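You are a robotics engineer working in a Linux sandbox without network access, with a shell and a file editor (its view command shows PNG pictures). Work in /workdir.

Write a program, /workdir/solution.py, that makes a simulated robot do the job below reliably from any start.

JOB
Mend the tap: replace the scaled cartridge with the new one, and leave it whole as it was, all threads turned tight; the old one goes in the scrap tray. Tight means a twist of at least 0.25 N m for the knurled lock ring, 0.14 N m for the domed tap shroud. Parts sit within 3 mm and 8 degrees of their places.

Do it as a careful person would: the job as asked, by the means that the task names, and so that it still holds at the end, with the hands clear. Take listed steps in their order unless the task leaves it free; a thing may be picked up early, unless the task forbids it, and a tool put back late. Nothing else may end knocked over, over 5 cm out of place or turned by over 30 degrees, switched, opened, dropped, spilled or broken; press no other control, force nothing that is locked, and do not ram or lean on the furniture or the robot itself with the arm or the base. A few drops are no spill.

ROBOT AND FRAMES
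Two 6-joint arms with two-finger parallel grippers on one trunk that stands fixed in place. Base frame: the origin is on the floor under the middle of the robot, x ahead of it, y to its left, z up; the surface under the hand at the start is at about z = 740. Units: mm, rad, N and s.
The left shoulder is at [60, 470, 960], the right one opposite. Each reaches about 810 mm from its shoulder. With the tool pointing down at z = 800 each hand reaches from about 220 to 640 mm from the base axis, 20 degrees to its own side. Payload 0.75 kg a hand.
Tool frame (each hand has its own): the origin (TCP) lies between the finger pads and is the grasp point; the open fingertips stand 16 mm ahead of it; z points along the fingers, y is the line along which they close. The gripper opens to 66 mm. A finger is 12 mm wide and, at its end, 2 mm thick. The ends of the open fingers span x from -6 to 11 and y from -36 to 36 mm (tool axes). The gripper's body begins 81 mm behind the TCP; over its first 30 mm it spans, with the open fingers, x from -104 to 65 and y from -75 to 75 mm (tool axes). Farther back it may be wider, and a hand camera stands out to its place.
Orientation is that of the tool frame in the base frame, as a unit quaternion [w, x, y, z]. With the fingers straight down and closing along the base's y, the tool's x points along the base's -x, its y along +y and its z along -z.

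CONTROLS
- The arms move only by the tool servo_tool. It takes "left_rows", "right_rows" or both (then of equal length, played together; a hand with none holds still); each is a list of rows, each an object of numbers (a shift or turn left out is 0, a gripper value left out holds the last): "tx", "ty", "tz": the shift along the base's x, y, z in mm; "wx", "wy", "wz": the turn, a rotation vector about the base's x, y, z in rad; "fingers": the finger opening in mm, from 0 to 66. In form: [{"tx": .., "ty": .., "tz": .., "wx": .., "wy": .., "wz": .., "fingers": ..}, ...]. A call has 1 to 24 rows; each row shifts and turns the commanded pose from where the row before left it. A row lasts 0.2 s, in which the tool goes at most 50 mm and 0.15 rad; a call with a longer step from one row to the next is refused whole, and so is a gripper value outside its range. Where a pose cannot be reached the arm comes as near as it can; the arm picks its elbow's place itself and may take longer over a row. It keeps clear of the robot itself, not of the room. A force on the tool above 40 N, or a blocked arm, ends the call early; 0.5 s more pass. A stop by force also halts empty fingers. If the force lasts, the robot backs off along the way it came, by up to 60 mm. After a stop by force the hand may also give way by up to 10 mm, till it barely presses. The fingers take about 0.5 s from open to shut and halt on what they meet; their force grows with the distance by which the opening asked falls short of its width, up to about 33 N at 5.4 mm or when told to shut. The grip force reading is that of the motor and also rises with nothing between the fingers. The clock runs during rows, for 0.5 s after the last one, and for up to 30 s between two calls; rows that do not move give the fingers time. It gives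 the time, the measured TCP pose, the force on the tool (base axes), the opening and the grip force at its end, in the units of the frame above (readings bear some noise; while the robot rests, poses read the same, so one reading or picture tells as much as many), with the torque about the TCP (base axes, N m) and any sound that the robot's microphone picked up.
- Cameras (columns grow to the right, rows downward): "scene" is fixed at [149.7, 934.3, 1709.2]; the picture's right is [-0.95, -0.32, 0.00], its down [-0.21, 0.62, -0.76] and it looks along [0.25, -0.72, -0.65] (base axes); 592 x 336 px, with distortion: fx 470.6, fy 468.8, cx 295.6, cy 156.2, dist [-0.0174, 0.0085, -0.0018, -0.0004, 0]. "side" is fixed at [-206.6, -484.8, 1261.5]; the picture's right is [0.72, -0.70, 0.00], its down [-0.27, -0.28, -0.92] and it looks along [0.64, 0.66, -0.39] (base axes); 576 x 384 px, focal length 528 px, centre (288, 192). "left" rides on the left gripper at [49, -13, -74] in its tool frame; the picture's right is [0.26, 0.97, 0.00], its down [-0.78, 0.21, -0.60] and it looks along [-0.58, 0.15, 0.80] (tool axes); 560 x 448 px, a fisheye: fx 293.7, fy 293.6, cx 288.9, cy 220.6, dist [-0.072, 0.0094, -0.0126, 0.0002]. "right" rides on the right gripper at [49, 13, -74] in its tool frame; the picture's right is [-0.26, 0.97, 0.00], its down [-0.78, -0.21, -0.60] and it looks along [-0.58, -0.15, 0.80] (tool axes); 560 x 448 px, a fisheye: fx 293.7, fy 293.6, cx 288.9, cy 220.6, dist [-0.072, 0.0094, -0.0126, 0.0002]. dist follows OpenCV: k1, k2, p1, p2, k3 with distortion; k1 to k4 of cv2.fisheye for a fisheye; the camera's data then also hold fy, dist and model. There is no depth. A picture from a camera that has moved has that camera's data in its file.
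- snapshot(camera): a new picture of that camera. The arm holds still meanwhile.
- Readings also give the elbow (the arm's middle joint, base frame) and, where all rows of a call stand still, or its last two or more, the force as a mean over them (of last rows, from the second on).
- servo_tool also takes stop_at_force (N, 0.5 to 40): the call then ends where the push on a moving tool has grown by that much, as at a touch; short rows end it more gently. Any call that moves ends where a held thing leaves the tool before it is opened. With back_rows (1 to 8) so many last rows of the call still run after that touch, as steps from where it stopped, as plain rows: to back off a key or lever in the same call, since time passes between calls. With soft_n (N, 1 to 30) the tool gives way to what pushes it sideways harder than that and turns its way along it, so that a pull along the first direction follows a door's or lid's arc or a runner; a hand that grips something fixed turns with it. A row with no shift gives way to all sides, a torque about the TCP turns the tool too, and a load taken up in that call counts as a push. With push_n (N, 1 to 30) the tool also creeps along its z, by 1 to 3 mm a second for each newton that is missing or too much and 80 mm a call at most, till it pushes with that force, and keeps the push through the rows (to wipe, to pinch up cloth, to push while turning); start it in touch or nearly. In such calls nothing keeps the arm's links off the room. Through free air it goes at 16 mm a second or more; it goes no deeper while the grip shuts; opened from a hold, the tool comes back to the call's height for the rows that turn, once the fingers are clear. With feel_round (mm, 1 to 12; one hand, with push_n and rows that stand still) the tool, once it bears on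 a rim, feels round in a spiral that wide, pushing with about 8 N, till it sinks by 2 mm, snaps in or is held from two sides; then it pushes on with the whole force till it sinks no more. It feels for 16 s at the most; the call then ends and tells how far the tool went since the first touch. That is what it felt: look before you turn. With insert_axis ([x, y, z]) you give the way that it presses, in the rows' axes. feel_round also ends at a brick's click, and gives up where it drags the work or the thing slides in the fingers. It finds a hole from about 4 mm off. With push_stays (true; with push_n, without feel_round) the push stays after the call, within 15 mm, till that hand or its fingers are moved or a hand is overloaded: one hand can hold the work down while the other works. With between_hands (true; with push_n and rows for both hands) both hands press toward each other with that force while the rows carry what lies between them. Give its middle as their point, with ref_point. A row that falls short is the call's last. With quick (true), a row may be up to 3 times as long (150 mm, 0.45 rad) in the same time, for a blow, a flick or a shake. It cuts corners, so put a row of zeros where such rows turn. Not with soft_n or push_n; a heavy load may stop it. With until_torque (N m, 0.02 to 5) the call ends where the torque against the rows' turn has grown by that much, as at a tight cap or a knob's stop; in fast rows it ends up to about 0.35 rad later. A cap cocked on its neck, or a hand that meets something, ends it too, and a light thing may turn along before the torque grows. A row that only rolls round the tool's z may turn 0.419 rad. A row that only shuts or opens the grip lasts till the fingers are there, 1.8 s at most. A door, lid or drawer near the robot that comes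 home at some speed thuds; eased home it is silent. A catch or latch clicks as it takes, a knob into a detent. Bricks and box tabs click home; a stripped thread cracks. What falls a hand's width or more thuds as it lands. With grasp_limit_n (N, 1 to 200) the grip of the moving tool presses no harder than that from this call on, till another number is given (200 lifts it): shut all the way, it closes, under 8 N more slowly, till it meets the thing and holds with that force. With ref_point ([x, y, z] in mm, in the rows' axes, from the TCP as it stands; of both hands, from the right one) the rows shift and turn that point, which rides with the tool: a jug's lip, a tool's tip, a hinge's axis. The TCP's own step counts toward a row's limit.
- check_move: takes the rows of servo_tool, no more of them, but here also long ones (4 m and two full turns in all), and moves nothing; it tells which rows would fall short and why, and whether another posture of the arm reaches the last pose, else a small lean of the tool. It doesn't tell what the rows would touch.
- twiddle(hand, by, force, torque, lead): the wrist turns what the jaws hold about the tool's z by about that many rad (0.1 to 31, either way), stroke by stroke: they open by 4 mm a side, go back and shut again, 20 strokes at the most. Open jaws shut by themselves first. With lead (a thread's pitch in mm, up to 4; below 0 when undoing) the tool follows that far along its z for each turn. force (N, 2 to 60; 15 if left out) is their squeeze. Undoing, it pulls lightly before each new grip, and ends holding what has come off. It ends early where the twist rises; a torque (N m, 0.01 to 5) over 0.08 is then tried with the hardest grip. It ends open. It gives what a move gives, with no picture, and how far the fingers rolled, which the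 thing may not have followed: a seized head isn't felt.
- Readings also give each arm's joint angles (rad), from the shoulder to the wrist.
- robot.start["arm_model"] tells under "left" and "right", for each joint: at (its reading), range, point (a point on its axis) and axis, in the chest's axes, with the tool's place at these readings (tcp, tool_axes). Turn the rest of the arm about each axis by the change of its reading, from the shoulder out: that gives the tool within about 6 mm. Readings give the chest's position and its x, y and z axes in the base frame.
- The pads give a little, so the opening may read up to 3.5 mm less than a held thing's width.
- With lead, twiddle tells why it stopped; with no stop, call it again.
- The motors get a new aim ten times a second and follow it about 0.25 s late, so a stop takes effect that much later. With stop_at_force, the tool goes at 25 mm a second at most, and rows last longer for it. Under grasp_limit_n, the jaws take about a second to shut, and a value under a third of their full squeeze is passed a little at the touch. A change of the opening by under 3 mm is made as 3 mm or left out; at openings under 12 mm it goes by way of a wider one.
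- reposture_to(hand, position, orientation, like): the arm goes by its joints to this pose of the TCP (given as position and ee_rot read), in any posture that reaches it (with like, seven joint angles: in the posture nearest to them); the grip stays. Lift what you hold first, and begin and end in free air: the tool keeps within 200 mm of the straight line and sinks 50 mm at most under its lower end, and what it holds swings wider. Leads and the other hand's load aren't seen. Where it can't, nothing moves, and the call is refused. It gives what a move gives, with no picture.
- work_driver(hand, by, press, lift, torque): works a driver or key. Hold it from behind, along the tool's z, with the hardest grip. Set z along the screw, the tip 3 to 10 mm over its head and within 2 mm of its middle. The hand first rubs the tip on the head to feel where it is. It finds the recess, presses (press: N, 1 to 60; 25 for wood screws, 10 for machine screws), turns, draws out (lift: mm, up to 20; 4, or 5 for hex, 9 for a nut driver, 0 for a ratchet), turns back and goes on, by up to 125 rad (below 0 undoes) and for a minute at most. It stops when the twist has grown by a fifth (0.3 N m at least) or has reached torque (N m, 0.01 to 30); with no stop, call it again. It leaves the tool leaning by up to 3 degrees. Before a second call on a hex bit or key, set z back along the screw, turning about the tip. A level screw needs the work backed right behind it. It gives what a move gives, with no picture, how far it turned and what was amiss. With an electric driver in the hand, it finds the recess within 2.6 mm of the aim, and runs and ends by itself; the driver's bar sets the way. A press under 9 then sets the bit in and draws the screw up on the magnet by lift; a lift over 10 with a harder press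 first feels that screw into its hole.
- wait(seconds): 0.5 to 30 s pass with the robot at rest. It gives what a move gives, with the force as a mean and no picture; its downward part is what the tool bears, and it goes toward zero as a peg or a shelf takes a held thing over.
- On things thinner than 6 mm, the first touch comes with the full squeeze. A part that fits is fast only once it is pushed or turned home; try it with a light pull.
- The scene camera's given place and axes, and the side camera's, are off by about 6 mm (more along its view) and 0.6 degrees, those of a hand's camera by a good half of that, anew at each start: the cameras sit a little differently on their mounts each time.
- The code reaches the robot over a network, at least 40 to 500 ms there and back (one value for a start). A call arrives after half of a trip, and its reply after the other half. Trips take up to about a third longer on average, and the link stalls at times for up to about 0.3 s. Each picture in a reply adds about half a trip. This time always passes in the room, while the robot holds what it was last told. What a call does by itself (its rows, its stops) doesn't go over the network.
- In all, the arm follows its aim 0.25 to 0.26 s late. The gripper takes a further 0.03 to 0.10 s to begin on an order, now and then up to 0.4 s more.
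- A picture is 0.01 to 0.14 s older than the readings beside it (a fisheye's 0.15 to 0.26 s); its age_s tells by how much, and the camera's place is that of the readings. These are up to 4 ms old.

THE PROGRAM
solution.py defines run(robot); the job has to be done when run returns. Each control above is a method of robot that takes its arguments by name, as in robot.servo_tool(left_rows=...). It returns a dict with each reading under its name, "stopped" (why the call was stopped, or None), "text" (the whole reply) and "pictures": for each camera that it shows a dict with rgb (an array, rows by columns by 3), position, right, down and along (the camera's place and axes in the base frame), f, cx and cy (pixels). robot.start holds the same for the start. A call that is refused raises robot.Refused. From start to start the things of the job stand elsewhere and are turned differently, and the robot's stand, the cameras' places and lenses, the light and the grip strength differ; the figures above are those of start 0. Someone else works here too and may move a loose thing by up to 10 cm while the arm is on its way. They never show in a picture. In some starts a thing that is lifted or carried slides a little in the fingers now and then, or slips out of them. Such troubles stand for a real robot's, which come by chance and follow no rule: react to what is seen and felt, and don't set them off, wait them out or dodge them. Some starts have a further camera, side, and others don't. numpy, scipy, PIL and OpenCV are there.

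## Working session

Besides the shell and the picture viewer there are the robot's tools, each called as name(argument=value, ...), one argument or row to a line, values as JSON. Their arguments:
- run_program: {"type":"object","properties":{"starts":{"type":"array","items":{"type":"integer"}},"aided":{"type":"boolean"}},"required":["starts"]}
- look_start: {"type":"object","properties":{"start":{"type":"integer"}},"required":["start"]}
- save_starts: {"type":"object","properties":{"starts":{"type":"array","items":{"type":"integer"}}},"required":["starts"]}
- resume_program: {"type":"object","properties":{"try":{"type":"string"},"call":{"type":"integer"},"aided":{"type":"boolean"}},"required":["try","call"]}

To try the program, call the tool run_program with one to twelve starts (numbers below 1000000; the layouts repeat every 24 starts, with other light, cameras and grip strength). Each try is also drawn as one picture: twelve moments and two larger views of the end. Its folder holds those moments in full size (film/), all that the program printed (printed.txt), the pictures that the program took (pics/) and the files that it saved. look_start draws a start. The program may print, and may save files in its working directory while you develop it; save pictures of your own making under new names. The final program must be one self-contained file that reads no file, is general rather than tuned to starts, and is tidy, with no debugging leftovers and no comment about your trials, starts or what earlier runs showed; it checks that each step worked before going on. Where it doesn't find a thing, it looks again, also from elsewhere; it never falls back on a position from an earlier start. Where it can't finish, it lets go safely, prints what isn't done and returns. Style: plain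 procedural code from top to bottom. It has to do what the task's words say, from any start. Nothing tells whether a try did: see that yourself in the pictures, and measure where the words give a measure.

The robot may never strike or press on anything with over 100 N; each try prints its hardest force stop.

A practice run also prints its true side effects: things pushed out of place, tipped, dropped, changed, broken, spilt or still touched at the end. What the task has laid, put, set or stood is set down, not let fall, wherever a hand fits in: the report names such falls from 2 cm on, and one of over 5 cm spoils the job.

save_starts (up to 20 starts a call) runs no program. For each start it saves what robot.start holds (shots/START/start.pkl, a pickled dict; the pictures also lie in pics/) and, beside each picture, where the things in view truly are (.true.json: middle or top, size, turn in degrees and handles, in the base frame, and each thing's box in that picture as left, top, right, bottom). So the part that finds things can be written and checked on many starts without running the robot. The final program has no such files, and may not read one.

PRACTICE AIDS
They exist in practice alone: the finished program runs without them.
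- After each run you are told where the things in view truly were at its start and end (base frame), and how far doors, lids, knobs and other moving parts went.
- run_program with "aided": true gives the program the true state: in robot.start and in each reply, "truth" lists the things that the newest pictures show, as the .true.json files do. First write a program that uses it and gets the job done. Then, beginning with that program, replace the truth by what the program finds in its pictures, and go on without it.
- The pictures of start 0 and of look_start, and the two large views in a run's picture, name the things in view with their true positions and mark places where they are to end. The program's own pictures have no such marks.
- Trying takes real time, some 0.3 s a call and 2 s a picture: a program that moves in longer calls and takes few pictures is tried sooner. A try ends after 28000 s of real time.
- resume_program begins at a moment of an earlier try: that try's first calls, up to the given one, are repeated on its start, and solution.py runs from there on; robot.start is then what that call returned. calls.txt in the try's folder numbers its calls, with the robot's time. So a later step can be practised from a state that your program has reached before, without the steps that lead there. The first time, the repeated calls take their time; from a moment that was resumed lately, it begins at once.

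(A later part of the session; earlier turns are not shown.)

```bash
cd /workdir; for s in 19 3 22; do echo ==== $s; grep -v "found_near(\|take_off(\|pick_up(\|^CK" runs/026_start$s/full.txt | cut -c1-175 | awk '/put_on\(new/{f=1} f' | head -150; done | head -330
```

```text
==== 19
put_on(new cartridge) #316
 ferry(new cartridge, [[550. 390. 740.] [350.   0. 740.]]) #316
   fit locate new cartridge v20 OK e 0.52 c 0.84 mid [591.8 -59.  779. ] tilt 0.0 moved [-1.2 -0.4  0. ] | true d [ 0.8  0.9 -0. ] tilt 0 dyaw -89
  set_down(right, [350.   0. 740.]) #326
   fit see_load new cartridge v21 OK e 0.42 c 0.36 mid [348.6   2.1 800.3] tilt 2.0 moved [ 1.1  2.  -0.3] | true d [-0.4 -0.3  0.7] tilt 0 dyaw -89
   fit locate new cartridge v22 OK e 0.50 c 0.83 mid [349.9  -0.7 779. ] tilt 0.0 moved [-1.5 -2.1 -0. ] | true d [0.3 1.4 0. ] tilt 0 dyaw -88
  fit found_near new cartridge v25 OK e 0.48 c 0.87 mid [350.5   0.1 777.7] tilt 0.1 moved [ 0.5  0.8 -1.3] | true d [-0.3  0.7  1.3] tilt 0 dyaw 1
  fit locate new cartridge v26 OK e 0.47 c 0.86 mid [350.1  -0.4 779. ] tilt 0.0 moved [-0.4 -0.5  0. ] | true d [ 0.1  1.2 -0. ] tilt 0 dyaw 1
 fit see_load new cartridge v27 OK e 0.49 c 0.68 mid [469.9 132.4 950.4] tilt 1.7 moved [-0.5 -2.2 -1. ] | true d [0.3 1.5 0.6] tilt 0 dyaw 0
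 fit see_load new cartridge v28 OK e 0.51 c 0.68 mid [472.  133.6 899.5] tilt 1.5 moved [0.2 1.  0. ] | true d [0.2 0.2 0.5] tilt 2 dyaw 0
 sink(new cartridge, [470. 133. 883.], R) #382
  -> True z-seat 0.5
 fit found_on_tap new cartridge v31 OK e 0.44 c 0.83 mid [470.6 133.2 864.1] tilt 0.7 moved [-0.1 -0.6 -0.9] | true d [0.6 0.6 1.9] tilt 1 dyaw 1
put_on(thrust washer) #398
  fit locate thrust washer v32 OK e 0.72 c 0.83 mid [449.4 378.  743. ] tilt 0.0 moved [-0.1  0.2 -0. ] | true d [ 0.6 -0.2 -0. ] tilt 0
 fit see_load thrust washer v33 OK e 0.45 c 0.45 mid [474.3 135.3 912.3] tilt 6.1 moved [ 3.   0.5 -1.9] | true d [-0.7 -0.5  1.7] tilt 0
 fit see_load thrust washer v34 NO e 0.49 c 0.24 mid [470.6 133.7 891.6] tilt 6.4 moved [-0.3 -0.  -0.4] | true d [0.1 0.2 2.4] tilt 6
Trying again: the thrust washer cannot be made out in the hand.
free_hand(left) #425
 draw_off(thrust washer) #426
 set_down(left, [450. 380. 740.]) #428
  fit see_load thrust washer v35 OK e 0.63 c 0.58 mid [447.4 380.7 765.7] tilt 2.8 moved [-0.3  0.2  0.7] | true d [-0.5  0.2  1.3] tilt 6
  fit locate thrust washer v36 OK e 0.75 c 0.85 mid [455.7 379.  743. ] tilt 0.0 moved [ 3.2 -0.8 -0. ] | true d [ 0.2 -0.1  0. ] tilt 0
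search(thrust washer) #440
  fit found_near thrust washer v39 OK e 0.81 c 0.92 mid [455.7 379.  743.4] tilt 0.7 moved [-0.1 -0.   0.4] | true d [ 0.3 -0.1 -0.4] tilt 0
put_on(thrust washer) #450
  fit locate thrust washer v40 OK e 0.74 c 0.83 mid [455.7 379.  743. ] tilt 0.0 moved [-0.   0.1  0. ] | true d [ 0.3 -0.1 -0. ] tilt 0
 fit see_load thrust washer v41 OK e 0.47 c 0.44 mid [471.5 135.6 910.4] tilt 13.2 moved [ 0.5  1.4 -2.8] | true d [-0.8 -0.8  2.6] tilt 0
 fit see_load thrust washer v42 OK e 0.53 c 0.45 mid [470.6 133.9 892.1] tilt 7.1 moved [0.1 0.2 1.8] | true d [ 0.1 -0.1  0.9] tilt 14
 sink(thrust washer, [476. 133. 881.], R) #479
  -> True z-seat -2.0
 fit found_on_tap thrust washer v45 OK e 0.38 c 0.37 mid [471.  133.1 864.4] tilt 0.8 moved [ 0.3 -0.8 -0.6] | true d [-0.3 -0.2  0.6] tilt 0
put_on(lock ring) #496
  fit locate lock ring v46 OK e 0.72 c 0.97 mid [310.6 218.7 753.8] tilt 0.0 moved [-0.3  0.2  0. ] | true d [0.2 0.4 0.2] tilt 0
 fit see_load lock ring v47 OK e 0.57 c 0.98 mid [471.  133.5 927.3] tilt 1.1 moved [0.  0.5 0.5] | true d [ 0.7  0.4 -0.3] tilt 0
 fit see_load lock ring v48 OK e 0.52 c 0.94 mid [471.2 133.5 885.9] tilt 0.6 moved [ 0.1 -0.  -0.2] | true d [ 0.5  0.3 -0.9] tilt 1
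 sink(lock ring, [471. 134. 866.], R) #519
  -> True z-seat 4.6
 screw_on(lock ring) #524
 fit found_on_tap lock ring v51 OK e 0.41 c 0.82 mid [470.4 133.6 858.5] tilt 0.4 moved [-0.2 -0.2 -0.9] | true d [ 0.2  0.2 -0.5] tilt 0
put_on(hot limit ring) #595
  fit locate hot limit ring v52 OK e 0.62 c 0.81 mid [334.3 389.9 744.5] tilt 0.0 moved [ 0.  -0.1  0. ] | true d [-0.3  0.2 -0.5] tilt 0
 fit see_load hot limit ring v53 OK e 0.45 c 0.66 mid [471.1 134.5 911.9] tilt 4.5 moved [ 1.2  0.3 -2.6] | true d [-1.4 -0.7  2.1] tilt 1
 fit see_load hot limit ring v54 OK e 0.40 c 0.50 mid [470.2 133.8 893.7] tilt 2.5 moved [-0.3 -0.1  1. ] | true d [-0.6  0.1  1.3] tilt 5
 sink(hot limit ring, [473. 133. 890.], R) #632
  -> True z-seat -1.3
 fit found_on_tap hot limit ring v57 OK e 0.45 c 0.50 mid [470.4 133.4 877.5] tilt 0.9 moved [-0.3 -0.4  1. ] | true d [ 0.3  0.4 -1.5] tilt 0
put_on(shroud) #649
  fit locate shroud v58 OK e 0.61 c 0.46 mid [380.8 298.5 763.6] tilt 0.0 moved [0.  0.1 0. ] | true d [ 0.  -0.5  0.4] tilt 0
 fit see_load shroud v59 OK e 0.48 c 0.33 mid [470.2 135.1 935.4] tilt 0.2 moved [-0.1  0.2  0.2] | true d [ 0.4 -0.2 -0.4] tilt 0
 fit see_load shroud v60 OK e 0.47 c 0.26 mid [471.2 134.1 899.8] tilt 0.1 moved [ 0.5  0.1 -0.4] | true d [-0.6 -0.2  0.2] tilt 1
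 sink(shroud, [470. 134. 866.], R) #671
  -> True z-seat 3.1
 screw_on(shroud) #676
 fit found_on_tap shroud v63 OK e 0.56 c 0.64 mid [470.5 133.5 863.6] tilt 0.5 moved [-0.1 -0.4 -0.7] | true d [0.1 0.4 0.4] tilt 0
put_on(lever) #735
  fit locate lever v64 OK e 0.57 c 0.71 mid [450.3 561.  752.5] tilt 0.0 moved [ 0.1  0.  -0. ] | true d [ 0.9 -0.1 -0.5] tilt 0 dyaw -1
 fit see_load lever v65 OK e 0.44 c 0.68 mid [471.6 134.5 923.8] tilt 1.1 moved [ 0.8  0.2 -0.9] | true d [-0.9 -0.7  0.2] tilt 1 dyaw -0
 fit see_load lever v66 OK e 0.45 c 0.68 mid [470.8 134.7 922.5] tilt 0.5 moved [ 0.2 -0.1 -0. ] | true d [-0.2  0.2  0.5] tilt 1 dyaw 0
 sink(lever, [471. 134. 909.], R) #769
  -> True z-seat 0.7
 press_home(lever) #775
     ~#783 heard: snap
 fit found_on_tap lever v69 OK e 0.41 c 0.93 mid [470.5 131.5 901.9] tilt 9.9 moved [-0.2 -2.4  0.4] | true d [0.2 2.7 0.1] tilt 0 dyaw 2
  ferry(lever, [[450. 560. 740.] [340.   0. 740.]]) #795
    fit locate lever v70 OK e 0.43 c 0.84 mid [470.7 132.3 901.2] tilt 9.6 moved [ 0.2  0.8 -0.8] | true d [-0.   1.9  0.8] tilt 0 dyaw -0
   set_down(left, [450. 560. 740.]) #809
       ~#810 heard: pop
    fit see_load lever v71 OK e 0.41 c 0.64 mid [450.1 560.5 779.3] tilt 2.5 moved [0.2 1.3 3. ] | true d [-1.   2.1 -0.3] tilt 6 dyaw 1
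    fit locate lever v72 OK e 0.57 c 0.71 mid [450.5 561.5 752.5] tilt 0.0 moved [-0.6  0.7  0. ] | true d [ 0.6  0.1 -0.5] tilt 0 dyaw -1
Trying again: the lever did not sit right.
free_hand(left) #823
search(lever) #827
  fit found_near lever v75 OK e 0.51 c 0.77 mid [450.5 561.4 751.4] tilt 0.9 moved [ 0.1 -0.1 -1.1] | true d [0.6 0.2 0.6] tilt 0 dyaw -0
put_on(lever) #837
  fit locate lever v76 OK e 0.58 c 0.76 mid [450.5 561.3 752.5] tilt 0.0 moved [-0.1 -0.   0. ] | true d [ 0.6  0.2 -0.5] tilt 0 dyaw -1
 fit see_load lever v77 OK e 0.43 c 0.71 mid [470.7 134.3 923.6] tilt 1.2 moved [ 0.5 -0.1 -0.7] | true d [ 0.  -0.4 -0.6] tilt 0 dyaw -0
 fit see_load lever v78 OK e 0.44 c 0.71 mid [470.7 133.9 922.8] tilt 0.2 moved [ 0.5 -0.1 -0.3] | true d [-0.1 -0.   1.2] tilt 1 dyaw 0
 sink(lever, [472. 134. 910.], R) #858
  -> True z-seat 0.7
 press_home(lever) #864
     ~#880 heard: snap
 fit found_on_tap lever v81 OK e 0.41 c 0.93 mid [470.5 131.6 901.8] tilt 9.4 moved [-0.2 -2.2  0.3] | true d [0.2 2.6 0.2] tilt 0 dyaw 2
  ferry(lever, [[450. 560. 740.] [340.   0. 740.]]) #892
    fit locate lever v82 OK e 0.43 c 0.84 mid [470.3 132.2 901.4] tilt 9.3 moved [-0.2  0.6 -0.4] | true d [0.4 2.  0.6] tilt 0 dyaw 1
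   set_down(left, [450. 560. 740.]) #903
       ~#904 heard: pop
    fit see_load lever v83 OK e 0.49 c 0.63 mid [446.4 564.  777.8] tilt 3.3 moved [-0.5  2.2  1.7] | true d [-0.3  0.6 -0.8] tilt 3 dyaw 0
    fit locate lever v84 OK e 0.56 c 0.76 mid [450.8 559.6 752.5] tilt 0.0 moved [-0.7  0.6 -0. ] | true d [ 0.3  1.  -0.5] tilt 0 dyaw -0
Trying again: the lever did not sit right.
free_hand(left) #916
search(lever) #920
  fit found_near lever v87 OK e 0.51 c 0.78 mid [451.  559.6 751.3] tilt 0.8 moved [ 0.1 -0.1 -1.2] | true d [0.1 1.  0.7] tilt 0 dyaw 0
put_on(lever) #930
  fit locate lever v88 OK e 0.59 c 0.78 mid [451.1 559.5 752.5] tilt 0.0 moved [ 0.1 -0.1 -0. ] | true d [ 0.   1.1 -0.5] tilt 0 dyaw -0
 fit see_load lever v89 OK e 0.43 c 0.68 mid [471.4 134.2 925.2] tilt 1.4 moved [ 0.8  0.2 -0.3] | true d [-0.7 -0.3 -0.2] tilt 0 dyaw 0
 fit see_load lever v90 OK e 0.44 c 0.69 mid [470.9 133.3 921.3] tilt 0.1 moved [ 0.1 -0.2 -0.5] | true d [-0.3  0.5  0.7] tilt 1 dyaw -0
 sink(lever, [472. 134. 910.], R) #964
  -> True z-seat 0.9
 press_home(lever) #970
     ~#981 heard: snap
 fit found_on_tap lever v93 OK e 0.42 c 0.93 mid [470.4 131.5 901.5] tilt 10.4 moved [-0.3 -2.4  0. ] | true d [0.3 2.4 0.5] tilt 0 dyaw 1
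  ferry(lever, [[450. 560. 740.] [340.   0. 740.]]) #993
    fit locate lever v94 OK e 0.47 c 0.85 mid [471.  132.1 900.5] tilt 10.3 moved [ 0.6  0.7 -1. ] | true d [-0.3  1.7  1.5] tilt 0 dyaw -0
   set_down(left, [450. 560. 740.]) #1005
       ~#1006 heard: pop
    fit see_load lever v95 OK e 0.40 c 0.61 mid [446.9 561.7 782. ] tilt 3.2 moved [-0.3  0.7  4.2] | true d [-0.6  2.3 -1. ] tilt 6 dyaw 1
    fit locate lever v96 OK e 0.56 c 0.74 mid [450.5 560.7 752.5] tilt 0.0 moved [-1.6  2.4  0. ] | true d [ 0.6  0.9 -0.5] tilt 0 dyaw -0
Trying again: the lever did not sit right.
free_hand(left) #1017
search(lever) #1021
  fit found_near lever v99 OK e 0.52 c 0.77 mid [450.3 560.7 751.1] tilt 0.6 moved [-0.2 -0.  -1.4] | true d [0.8 0.9 0.9] tilt 0 dyaw -0
put_on(lever) #1031
  fit locate lever v100 OK e 0.58 c 0.78 mid [450.3 560.5 752.5] tilt 0.0 moved [-0.  -0.1 -0. ] | true d [ 0.8  1.  -0.5] tilt 0 dyaw -0
 fit see_load lever v101 OK e 0.44 c 0.70 mid [470.5 134.1 925.5] tilt 0.3 moved [ 0.8  0.1 -0.1] | true d [ 0.2 -0.2 -0.5] tilt 0 dyaw -0
 fit see_load lever v102 OK e 0.45 c 0.70 mid [470.9 134.2 922.1] tilt 0.9 moved [ 0.4  0.  -0.5] | true d [-0.2 -0.4 -0.1] tilt 0 dyaw -0
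 sink(lever, [471. 134. 910.], R) #1067
  -> True z-seat 1.1
 press_home(lever) #1073
     ~#1084 heard: snap
 fit found_on_tap lever v105 OK e 0.41 c 0.92 mid [470.6 131.5 901.7] tilt 10.0 moved [-0.1 -2.4  0.2] | true d [0.1 2.7 0.3] tilt 0 dyaw 2
  ferry(lever, [[450. 560. 740.] [340.   0. 740.]]) #1096
    fit locate lever v106 OK e 0.47 c 0.85 mid [471.  132.2 900.7] tilt 10.0 moved [ 0.4  0.7 -1. ] | true d [-0.3  2.   1.3] tilt 0 dyaw 0
   set_down(left, [450. 560. 740.]) #1105
       ~#1106 heard: pop
    fit see_load lever v107 OK e 0.42 c 0.62 mid [447.1 559.  779. ] tilt 4.2 moved [0.1 1.1 4. ] | true d [-0.8  1.  -1. ] tilt 5 dyaw 0
    fit locate lever v108 OK e 0.56 c 0.75 mid [450.  561.6 752.5] tilt 0.0 moved [-2.2  1.5 -0. ] | true d [ 0.2  1.  -0.5] tilt 0 dyaw -0
Trying again: the lever did not sit right.
free_hand(left) #1117
search(lever) #1121
  fit found_near lever v111 OK e 0.51 c 0.79 mid [450.1 561.7 751.3] tilt 0.5 moved [ 0.2  0.1 -1.2] | true d [-0.   0.9  0.7] tilt 0 dyaw 0
put_on(lever) #1131
  fit locate lever v112 OK e 0.58 c 0.80 mid [450.  561.6 752.5] tilt 0.0 moved [-0.1 -0.1  0. ] | true d [ 0.1  1.  -0.5] tilt 0 dyaw -0
 fit see_load lever v113 OK e 0.44 c 0.70 mid [471.9 134.4 923.2] tilt 1.7 moved [ 0.9 -0.1 -0.7] | true d [-0.3  0.5 -0.2] tilt 1 dyaw -0
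 fit see_load lever v114 OK e 0.44 c 0.72 mid [471.4 133.2 921.1] tilt 0.4 moved [ 0.4 -0.   0.1] | true d [-0.8 -0.   0.9] tilt 1 dyaw -1
 sink(lever, [472. 134. 910.], R) #1153
  -> True z-seat 1.1
 press_home(lever) #1159
     ~#1170 heard: snap
 fit found_on_tap lever v117 OK e 0.41 c 0.92 mid [470.5 131.6 901.8] tilt 10.0 moved [-0.2 -2.2  0.3] | true d [0.2 1.6 0.2] tilt 0 dyaw 1
  ferry(lever, [[450. 560. 740.] [340.   0. 740.]]) #1182
    fit locate lever v118 OK e 0.38 c 0.85 mid [470.7 131.7 901.4] tilt 9.0 moved [ 0.2  0.1 -0.4] | true d [-0.   1.5  0.6] tilt 0 dyaw 2
   set_down(left, [450. 560. 740.]) #1194
       ~#1195 heard: pop
    fit see_load lever v119 OK e 0.46 c 0.64 mid [448.4 562.9 780.8] tilt 1.5 moved [-1.2  2.2  3.6] | true d [-0.4  1.3  0.2] tilt 1 dyaw -0
    fit locate lever v120 OK e 0.55 c 0.73 mid [450.9 560.6 752.5] tilt 0.0 moved [-1.   1.1 -0. ] | true d [ 1.   0.6 -0.5] tilt 0 dyaw -0
Trying again: the lever did not sit right.
free_hand(left) #1205
search(lever) #1209
  fit found_near lever v123 OK e 0.51 c 0.78 mid [451.1 560.6 751.4] tilt 0.2 moved [ 0.1  0.  -1.1] | true d [0.9 0.6 0.6] tilt 0 dyaw -0
==== 3
put_on(new cartridge) #323
 ferry(new cartridge, [[550. 400. 740.] [350.   0. 740.]]) #323
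   fit locate new cartridge v20 OK e 0.47 c 0.87 mid [455.2  18.  779. ] tilt 0.0 moved [-0.7  0.2 -0. ] | true d [ 0.4 -0.1  0. ] tilt 0 dyaw -180
  set_down(left, [550. 400. 740.]) #344
   fit see_load new cartridge v21 OK e 0.38 c 0.66 mid [550.2 399.3 797.8] tilt 6.9 moved [ 5.1 -1.4 -5.1] | true d [-3.3 -0.6  5.2] tilt 0 dyaw -179
   fit locate new cartridge v22 OK e 0.46 c 0.86 mid [550.4 395.9 779. ] tilt 0.0 moved [ 1.6 -3.1  0. ] | true d [ 0.6 -0.1 -0. ] tilt 0 dyaw -176
  fit found_near new cartridge v25 OK e 0.47 c 0.88 mid [551.3 395.8 777.7] tilt 0.2 moved [ 0.9 -0.1 -1.3] | true d [-0.3 -0.1  1.3] tilt 0 dyaw -1
  fit locate new cartridge v26 OK e 0.47 c 0.87 mid [550.9 395.8 779. ] tilt 0.0 moved [-0.4 -0.  -0. ] | true d [ 0.1 -0.1  0. ] tilt 0 dyaw 1
 fit see_load new cartridge v27 OK e 0.35 c 0.45 mid [485.7 143.  946. ] tilt 2.5 moved [ 1.2  1.6 -4.9] | true d [-0.8 -2.2  4. ] tilt 1 dyaw -0
 fit see_load new cartridge v28 OK e 0.37 c 0.61 mid [485.3 141.6 899.7] tilt 0.9 moved [ 0.2  0.  -0.2] | true d [-1.4 -1.9  4.3] tilt 2 dyaw 2
 sink(new cartridge, [485. 141. 886.], R) #389
  -> True z-seat -1.6
 fit found_on_tap new cartridge v31 OK e 0.44 c 0.86 mid [485.6 141.3 866. ] tilt 0.6 moved [ 0.3 -0.4  1. ] | true d [0.2 0.3 2. ] tilt 0 dyaw -0
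put_on(thrust washer) #408
  fit locate thrust washer v32 OK e 0.73 c 0.84 mid [342.1 399.7 743. ] tilt 0.0 moved [-0.1  0.  -0. ] | true d [-0.4 -0.9 -0. ] tilt 0
 fit see_load thrust washer v33 OK e 0.57 c 0.45 mid [484.9 143.  914.8] tilt 0.9 moved [-0.7  0.9 -0.1] | true d [ 0.5 -0.2 -0.8] tilt 0
 fit see_load thrust washer v34 OK e 0.54 c 0.39 mid [485.9 141.6 892.6] tilt 6.6 moved [ 0.2  0.  -0.5] | true d [ 0.5 -0.8  0.4] tilt 1
 sink(thrust washer, [490. 142. 879.], R) #438
  -> True z-seat 1.5
 fit found_on_tap thrust washer v37 OK e 0.40 c 0.40 mid [485.5 141.5 865.7] tilt 0.4 moved [ 0.2 -0.2  0.7] | true d [-0.2  0.2  2.3] tilt 0
put_on(lock ring) #455
  fit locate lock ring v38 OK e 0.72 c 0.97 mid [449.3 379.1 753.9] tilt 0.0 moved [-0.1 -0.   0. ] | true d [-0.3  0.2  0.1] tilt 0
 fit see_load lock ring v39 OK e 0.59 c 0.93 mid [484.8 142.8 924.7] tilt 0.8 moved [-0.6  0.1  0.2] | true d [-0.5 -0.  -0.7] tilt 0
 fit see_load lock ring v40 OK e 0.44 c 0.91 mid [486.7 142.5 886.3] tilt 2.4 moved [ 1.4  0.6 -1.4] | true d [-1.3 -0.7  0.7] tilt 1
 sink(lock ring, [485. 141. 867.], R) #484
  -> True z-seat 3.3
 screw_on(lock ring) #489
 fit found_on_tap lock ring v43 OK e 0.46 c 0.83 mid [485.4 141.5 858.8] tilt 0.3 moved [ 0.1 -0.3  0.5] | true d [-0.1  0.3 -0.8] tilt 0
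put_on(hot limit ring) #562
  fit locate hot limit ring v44 OK e 0.63 c 0.86 mid [351.1 200.6 744.5] tilt 0.0 moved [ 0.1 -0.1  0. ] | true d [ 0.4 -0.7 -0.5] tilt 0
 fit see_load hot limit ring v45 OK e 0.51 c 0.65 mid [484.2 141.2 915.3] tilt 2.0 moved [-0.4  0.4 -0.1] | true d [-0.8 -0.5  0.7] tilt 0
 fit see_load hot limit ring v46 OK e 0.46 c 0.54 mid [485.4 141.7 893.6] tilt 0.5 moved [-0.  -0.2  0.2] | true d [-0.   0.1  0.4] tilt 2
 sink(hot limit ring, [488. 142. 889.], R) #589
  -> True z-seat -0.8
 fit found_on_tap hot limit ring v49 OK e 0.46 c 0.52 mid [485.3 141.3 877.3] tilt 0.8 moved [-0.  -0.4  0.8] | true d [ 0.   0.4 -1.3] tilt 0
put_on(shroud) #606
  fit locate shroud v50 OK e 0.63 c 0.50 mid [379.5 300.8 763.6] tilt 0.0 moved [-0.  0.  0.] | true d [-0.4 -0.5  0.4] tilt 0
 fit see_load shroud v51 OK e 0.49 c 0.33 mid [485.9 142.4 936. ] tilt 0.6 moved [ 0.4 -0.3  0.3] | true d [ 0.4 -0.6 -0. ] tilt 0
 fit see_load shroud v52 OK e 0.50 c 0.26 mid [485.5 141.9 899.7] tilt 0.2 moved [ 0.   0.3 -0.1] | true d [-0.1 -0.2 -0.7] tilt 1
 sink(shroud, [486. 142. 866.], R) #629
  -> True z-seat 3.5
 screw_on(shroud) #634
 fit found_on_tap shroud v55 OK e 0.58 c 0.67 mid [485.4 141.4 863.5] tilt 0.2 moved [ 0.  -0.3 -0.1] | true d [-0.   0.3  0.5] tilt 0
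put_on(lever) #708
  fit locate lever v56 OK e 0.57 c 0.74 mid [440.4 557.7 752.5] tilt 0.0 moved [-0.4 -0.1  0. ] | true d [ 0.1 -0.8 -0.5] tilt 0 dyaw -1
 fit see_load lever v57 OK e 0.48 c 0.70 mid [485.4 140.9 923.5] tilt 0.8 moved [-0.6  0.2 -0.2] | true d [-0.  -0.8 -0.5] tilt 1 dyaw -1
 fit see_load lever v58 OK e 0.46 c 0.72 mid [485.5 142.1 921.5] tilt 0.2 moved [-0.   0.3 -0.2] | true d [-0.1 -1.   0.5] tilt 1 dyaw -1
 sink(lever, [488. 141. 910.], R) #737
  -> True z-seat 0.8
 press_home(lever) #743
     ~#755 heard: snap
 fit found_on_tap lever v61 OK e 0.42 c 0.91 mid [484.4 140.8 900.8] tilt 6.1 moved [-1.  -0.9 -0.7] | true d [1.  0.3 1.2] tilt 0 dyaw -0
  draw_off(lever) #777
      ~#778 heard: pop
  set_down(left, [450. 560. 740.]) #780
   fit see_load lever v62 OK e 0.41 c 0.78 mid [453.7 562.2 771.5] tilt 12.7 moved [ 6.7  2.5 -5.7] | true d [-6.  -3.5  6.5] tilt 0 dyaw 2
   fit locate lever v63 OK e 0.41 c 0.73 mid [439.9 565.9 752.5] tilt 0.0 moved [-10.7   5.6   0. ] | true d [-5.7 -0.5 -0.5] tilt 0 dyaw 1
Trying again: the lever did not sit right.
free_hand(left) #792
search(lever) #796
  fit found_near lever v66 OK e 0.50 c 0.76 mid [435.  565.6 751.6] tilt 0.2 moved [-4.8 -0.4 -0.9] | true d [-0.8 -0.2  0.4] tilt 0 dyaw 0
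put_on(lever) #806
  fit locate lever v67 OK e 0.58 c 0.76 mid [434.6 565.5 752.5] tilt 0.0 moved [-0.4 -0.1  0. ] | true d [-0.4 -0.1 -0.5] tilt 0 dyaw -0
 fit see_load lever v68 OK e 0.47 c 0.71 mid [485.3 142.  923.8] tilt 1.1 moved [ 0.9 -0.2 -0.4] | true d [-0.  -0.5  0.2] tilt 0 dyaw -1
 fit see_load lever v69 OK e 0.47 c 0.72 mid [485.7 141.9 921.7] tilt 0.3 moved [ 0.3 -0.1 -0.2] | true d [-0.3 -0.7  1.3] tilt 1 dyaw -1
 sink(lever, [487. 142. 910.], R) #834
  -> True z-seat 0.5
 press_home(lever) #840
     ~#849 heard: snap
 fit found_on_tap lever v72 OK e 0.43 c 0.92 mid [485.5 139.2 901.8] tilt 10.4 moved [ 0.2 -2.5  0.3] | true d [-0.2  2.8  0.2] tilt 0 dyaw 2
  ferry(lever, [[450. 560. 740.] [350.   0. 740.]]) #861
    fit locate lever v73 OK e 0.44 c 0.85 mid [485.7 140.1 901. ] tilt 9.9 moved [ 0.2  0.9 -0.8] | true d [-0.4  1.9  1. ] tilt 0 dyaw -0
   set_down(left, [450. 560. 740.]) #873
       ~#874 heard: pop
    fit see_load lever v74 OK e 0.45 c 0.70 mid [448.9 561.5 776.6] tilt 0.6 moved [ 1.3  0.7 -0.6] | true d [-1.3  0.3  1.4] tilt 9 dyaw -0
    fit locate lever v75 OK e 0.55 c 0.78 mid [449.  562.7 752.5] tilt 0.0 moved [-1.1  2.9  0. ] | true d [-0.3  0.1 -0.5] tilt 0 dyaw 0
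Trying again: the lever did not sit right.
free_hand(left) #884
search(lever) #888
  fit found_near lever v78 OK e 0.50 c 0.77 mid [448.8 562.7 752. ] tilt 0.8 moved [-0.2  0.  -0.5] | true d [-0.1  0.1  0. ] tilt 0 dyaw 0
put_on(lever) #898
  fit locate lever v79 OK e 0.57 c 0.71 mid [448.5 562.8 752.5] tilt 0.0 moved [-0.3  0.1  0. ] | true d [ 0.2 -0.  -0.5] tilt 0 dyaw -0
 fit see_load lever v80 OK e 0.47 c 0.66 mid [484.5 142.8 922.9] tilt 0.2 moved [-0.7  0.4 -0. ] | true d [-0.2 -0.7  0.1] tilt 0 dyaw -1
 fit see_load lever v81 OK e 0.47 c 0.65 mid [485.6 142.1 922.7] tilt 0.1 moved [ 0.1 -0.  -0.5] | true d [-0.3 -0.4  0.3] tilt 0 dyaw -0
 sink(lever, [487. 142. 909.], R) #927
  -> False z-seat 12.3
 draw_off(lever) #928
 fit see_load lever v82 OK e 0.48 c 0.66 mid [485.4 141.2 924.9] tilt 0.4 moved [0.1 0.1 0.2] | true d [-0.1 -0.5  0.1] tilt 1 dyaw -0
 fit see_load lever v83 OK e 0.47 c 0.66 mid [484.8 141.9 922.5] tilt 0.3 moved [-0.3 -0.1 -0.1] | true d [-0.5 -0.2  0.5] tilt 1 dyaw -0
 sink(lever, [487. 142. 909.], R) #945
  -> True z-seat 0.9
 press_home(lever) #951
     ~#962 heard: snap
 fit found_on_tap lever v86 OK e 0.43 c 0.92 mid [484.4 140.1 900.9] tilt 8.4 moved [-1.  -1.7 -0.6] | true d [1.  1.3 1.1] tilt 0 dyaw 0
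  ferry(lever, [[450. 560. 740.] [350.   0. 740.]]) #974
    fit locate lever v87 OK e 0.47 c 0.86 mid [485.2 141.1 900.6] tilt 6.5 moved [ 0.9  1.  -0.3] | true d [0.1 0.3 1.4] tilt 0 dyaw -0
   set_down(left, [450. 560. 740.]) #992
       ~#993 heard: pop
    fit see_load lever v88 OK e 0.50 c 0.62 mid [450.3 561.9 776.5] tilt 5.2 moved [1.3 0.6 0.6] | true d [-0.6 -0.1 -2.5] tilt 4 dyaw -0
    fit locate lever v89 OK e 0.57 c 0.72 mid [450.3 560.7 752.5] tilt 0.0 moved [-0.8  0.9 -0. ] | true d [ 0.5 -0.6 -0.5] tilt 0 dyaw -1
Trying again: the lever did not sit right.
free_hand(left) #1004
search(lever) #1008
  fit found_near lever v92 OK e 0.49 c 0.77 mid [450.9 560.7 751.3] tilt 0.7 moved [ 0.6 -0.  -1.2] | true d [-0.1 -0.6  0.7] tilt 0 dyaw -1
put_on(lever) #1018
  fit locate lever v93 OK e 0.56 c 0.73 mid [450.5 560.7 752.5] tilt 0.0 moved [-0.4 -0.   0. ] | true d [ 0.3 -0.5 -0.5] tilt 0 dyaw -1
 fit see_load lever v94 OK e 0.47 c 0.69 mid [485.6 143.2 923.6] tilt 0.3 moved [ 0.2  0.3 -0. ] | true d [-0.3 -1.1  0.4] tilt 1 dyaw -1
 fit see_load lever v95 OK e 0.45 c 0.70 mid [484.9 142.1 921.6] tilt 0.2 moved [-0.1  0.2 -0.2] | true d [-0.6 -1.   0.4] tilt 1 dyaw -1
 sink(lever, [488. 142. 910.], R) #1037
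  -> True z-seat 0.9
 press_home(lever) #1043
     ~#1053 heard: snap
 fit found_on_tap lever v98 OK e 0.42 c 0.92 mid [485.5 139.3 901.7] tilt 10.3 moved [ 0.2 -2.4  0.2] | true d [-0.2  2.4  0.3] tilt 0 dyaw 2
  ferry(lever, [[450. 560. 740.] [350.   0. 740.]]) #1065
    fit locate lever v99 OK e 0.43 c 0.82 mid [485.1 140.3 901.4] tilt 9.8 moved [-0.5  1.  -0.3] | true d [0.3 1.5 0.6] tilt 0 dyaw -0
   set_down(left, [450. 560. 740.]) #1077
       ~#1078 heard: pop
    fit see_load lever v100 OK e 0.47 c 0.64 mid [448.  562.5 775.9] tilt 1.5 moved [ 1.1  1.3 -0.7] | true d [-1.3 -0.7  0.1] tilt 4 dyaw -1
    fit locate lever v101 OK e 0.57 c 0.76 mid [451.1 561.3 752.5] tilt 0.0 moved [-1.   0.6  0. ] | true d [-0.4 -0.5 -0.5] tilt 0 dyaw -0
Trying again: the lever did not sit right.
free_hand(left) #1090
search(lever) #1094
  fit found_near lever v104 OK e 0.50 c 0.79 mid [451.8 561.3 751.9] tilt 0.8 moved [ 0.7  0.  -0.6] | true d [-1.1 -0.5  0.1] tilt 0 dyaw 0
put_on(lever) #1104
  fit locate lever v105 OK e 0.57 c 0.75 mid [451.1 561.3 752.5] tilt 0.0 moved [-0.7 -0.1 -0. ] | true d [-0.4 -0.5 -0.5] tilt 0 dyaw -0
 fit see_load lever v106 OK e 0.45 c 0.65 mid [485.1 141.4 925.1] tilt 0.9 moved [-0.3 -0.6 -0.6] | true d [-0.8 -0.3 -0.1] tilt 1 dyaw -1
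 fit see_load lever v107 OK e 0.45 c 0.65 mid [485.6 141.3 923. ] tilt 0.3 moved [-0.1  0.3 -0.1] | true d [-0.2 -0.2  1. ] tilt 1 dyaw -1
 sink(lever, [487. 142. 909.], R) #1125
  -> True z-seat 0.8
 press_home(lever) #1131
     ~#1142 heard: snap
 fit found_on_tap lever v110 OK e 0.41 c 0.91 mid [484.4 139.8 900.8] tilt 9.0 moved [-0.9 -2.  -0.7] | true d [0.9 1.9 1.2] tilt 0 dyaw 1
  ferry(lever, [[450. 560. 740.] [350.   0. 740.]]) #1154
    fit locate lever v111 OK e 0.45 c 0.86 mid [485.1 141.1 900.7] tilt 7.4 moved [ 0.7  1.4 -0.1] | true d [0.2 0.5 1.3] tilt 0 dyaw -0
   set_down(left, [450. 560. 740.]) #1171
       ~#1172 heard: pop
    fit see_load lever v112 OK e 0.51 c 0.65 mid [449.2 560.5 777.9] tilt 5.8 moved [1.2 0.4 0.3] | true d [-0.5 -0.7 -2.9] tilt 5 dyaw -0
    fit locate lever v113 OK e 0.55 c 0.72 mid [449.9 560.6 752.5] tilt 0.0 moved [-0.6  0.4  0. ] | true d [-0.2 -0.8 -0.5] tilt 0 dyaw -1
Trying again: the lever did not sit right.
free_hand(left) #1183
search(lever) #1187
  fit found_near lever v116 OK e 0.50 c 0.78 mid [450.3 560.5 751.5] tilt 0.7 moved [ 0.3 -0.1 -1. ] | true d [-0.6 -0.8  0.5] tilt 0 dyaw -0
put_on(lever) #1197
  fit locate lever v117 OK e 0.57 c 0.81 mid [450.1 560.4 752.5] tilt 0.0 moved [-0.1 -0.1 -0. ] | true d [-0.4 -0.7 -0.5] tilt 0 dyaw -1
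 fit see_load lever v118 OK e 0.45 c 0.70 mid [485.8 142.  924.1] tilt 0.7 moved [ 0.1  0.4 -0.3] | true d [-0.5 -0.9 -0.1] tilt 1 dyaw -1
 fit see_load lever v119 OK e 0.46 c 0.70 mid [485.8 141.9 920.5] tilt 0.2 moved [ 0.1  0.2 -0.1] | true d [-0.5 -0.2  0.5] tilt 1 dyaw -0
 sink(lever, [487. 142. 910.], R) #1216
  -> True z-seat 0.9
 press_home(lever) #1222
     ~#1231 heard: snap
==== 22
put_on(new cartridge) #387
  fit found_near new cartridge v37 OK e 0.45 c 0.89 mid [360.3 115.9 777.7] tilt 0.1 moved [-0.3 -0.1 -1.3] | true d [-0.4  0.5  1.3] tilt 0 dyaw -1
  fit locate new cartridge v38 OK e 0.55 c 0.88 mid [360.6 116.4 779. ] tilt 0.0 moved [ 0.3  0.4 -0. ] | true d [-0.7  0.1  0. ] tilt 0 dyaw 0
 fit see_load new cartridge v39 OK e 0.39 c 0.51 mid [516.7 130.3 953.4] tilt 1.3 moved [ 1.   0.6 -1. ] | true d [-0.2  0.1  0.6] tilt 1 dyaw -0
 fit see_load new cartridge v40 OK e 0.38 c 0.44 mid [517.4 129.  900. ] tilt 3.3 moved [ 0.6 -0.1 -1.3] | true d [-0.9 -0.7  2. ] tilt 3 dyaw 0
 sink(new cartridge, [516. 129. 883.], R) #437
  -> False z-seat 38.3
 draw_off(new cartridge) #438
 fit see_load new cartridge v41 OK e 0.35 c 0.46 mid [518.7 127.7 947.3] tilt 0.9 moved [ 0.7  0.2 -0.9] | true d [-1.2 -0.4  2.7] tilt 2 dyaw -1
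    ~#460 stops so far: 1 | stopped in row 2 (left hand): the arm was blocked; the commanded pose is now the measured one
Trying again: the left arm was stopped on its way.
free_hand(left) #460
    ~#461 stops so far: 1
 draw_off(new cartridge) #461
     ~#462 stops so far: 1
     ~#463 left hand out of reach, approached as far as the arm can: row 1 (row 1: the arm is stretched; short by 4.0 mm and 0.017 rad) | stops so far: 1
 set_down(left, [330. 450. 740.]) #463
     ~#464 stops so far: 1
     ~#465 stops so far: 1
     ~#466 stops so far: 1
  fit see_load new cartridge v42 OK e 0.48 c 0.47 mid [324.4 452.5 789.7] tilt 3.5 moved [-0.6 -1.   0.6] | true d [ 0.6 -0.5  0.3] tilt 3 dyaw -0
     ~#468 stops so far: 1
     ~#469 stops so far: 1
     ~#470 stops so far: 1
     ~#471 stops so far: 1
     ~#472 stops so far: 1
     ~#473 stops so far: 1
```

```bash
cd /workdir; cat tmp/off.py tmp/mv.py tmp/pl.py
```

```text
# offline helpers on top of the solution library
import sys,pickle,glob,json
sys.path.insert(0,'/workdir/tmp')
exec(open('/workdir/tmp/sol.py').read())
from PIL import Image,ImageDraw
from vis import tile
def loadviews(run):
    return [fat(v) for v in pickle.load(open('/workdir/runs/%s/views.pkl'%run,'rb'))]
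def u8(a,g=1.0): return np.clip(a*g,0,255).astype(np.uint8)
def top(v,c,z,half,res,cubic=True):
    g=np.arange(-half,half+1e-6,res); X,Y=np.meshgrid(-g,-g,indexing='ij')
    uv=project(v,np.dstack([X+c[0],Y+c[1],np.full(X.shape,z)])).astype(np.float32)
    return cv2.remap(v.rgb,uv[...,0],uv[...,1],cv2.INTER_CUBIC)
def side(v,c,z0,z1,half,res):
    # vertical plane through c facing the camera
    d=at(c,0)-at(v.p,0); d/=np.linalg.norm(d); r=np.cross(d,UP)
    U,Z=np.meshgrid(np.arange(-half,half+1e-6,res),np.arange(z1,z0-1e-6,-res))
    uv=project(v,at(c,0)+U[...,None]*r+Z[...,None]*UP).astype(np.float32)
    return cv2.remap(v.rgb,uv[...,0],uv[...,1],cv2.INTER_CUBIC)
def label(im,t):
    im=np.ascontiguousarray(im); cv2.putText(im,str(t),(3,14),cv2.FONT_HERSHEY_SIMPLEX,0.45,(255,255,0),1,cv2.LINE_AA); return im
def raw(run): return pickle.load(open('/workdir/runs/%s/views.pkl'%run,'rb'))
def byname(n): return [p for p in PARTS if p.name in n or n in p.name][0]
def overlay(v,part,p,R,size=300,half=None,draw=True):
    c=project(v,p+R[:,2]*part.height/2); d=np.linalg.norm(v.p-p-R[:,2]*part.height/2)
    half=half or 293*1.5*max(part.radius,part.height/2)/d+6; k=size/2/half
    M=np.float32([[k,0,size/2-k*c[0]],[0,k,size/2-k*c[1]]]); im=cv2.warpAffine(u8(v.rgb),M,(size,size),flags=cv2.INTER_CUBIC)
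    if draw:
        for u in project(v,p+outline(part,(v.p-p)@R)[0]@R.T): cv2.circle(im,tuple(np.int32((k*(u-c)+size/2)*16)),14,(255,0,255),-1,cv2.LINE_AA,4)
    return im
from off import *
import sys
# mv.py run:idx,idx run:idx ... -- crop scale cols
a=sys.argv[1:]; k=a.index('--'); crop=eval(a[k+1]); sc=float(a[k+2]); cols=int(a[k+3]); ims=[]
for spec in a[:k]:
    run,sel=spec.split(':'); run=sorted(glob.glob('/workdir/runs/'+run+'*'))[0].split('/')[-1]
    V=pickle.load(open('/workdir/runs/%s/views.pkl'%run,'rb'))
    for i in eval('[%s]'%sel):
        v=fat(V[i]); ims.append(label(cv2.resize(u8(v.rgb[crop[1]:crop[3],crop[0]:crop[2]]),None,fx=sc,fy=sc,interpolation=cv2.INTER_CUBIC),'%s:%d %s'%(run,i,v.tag)))
tile(ims,cols,'/workdir/tmp/a.png')
import pickle,sys,numpy as np
L=pickle.load(open('/workdir/runs/%s/log.pkl'%sys.argv[1],'rb')); a,b=int(sys.argv[2]),int(sys.argv[3]); h=sys.argv[4] if len(sys.argv)>4 else 'left'
for n,name,k,r in L:
    if a<=n<=b:
        rows=k.get(h+'_rows',[]); tot=np.sum([[w.get(x,0) for x in('tx','ty','tz','wx','wy','wz')] for w in rows],0).round(2) if rows else ''
        ex=' | '.join(l for l in r['text'].split('\n') if not l.startswith(('time','left_','right_','chest','left joints','right joints','truth')))[:260]
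        print(n,name,len(rows),tot,{x:y for x,y in k.items() if 'rows' not in x},r.get('time'),r.get(h+'_position'),'F',r.get(h+'_ft_force'),'M',r.get(h+'_moment'),r.get(h+'_grip_width'),r.get(h+'_gripper_force'),ex)
```

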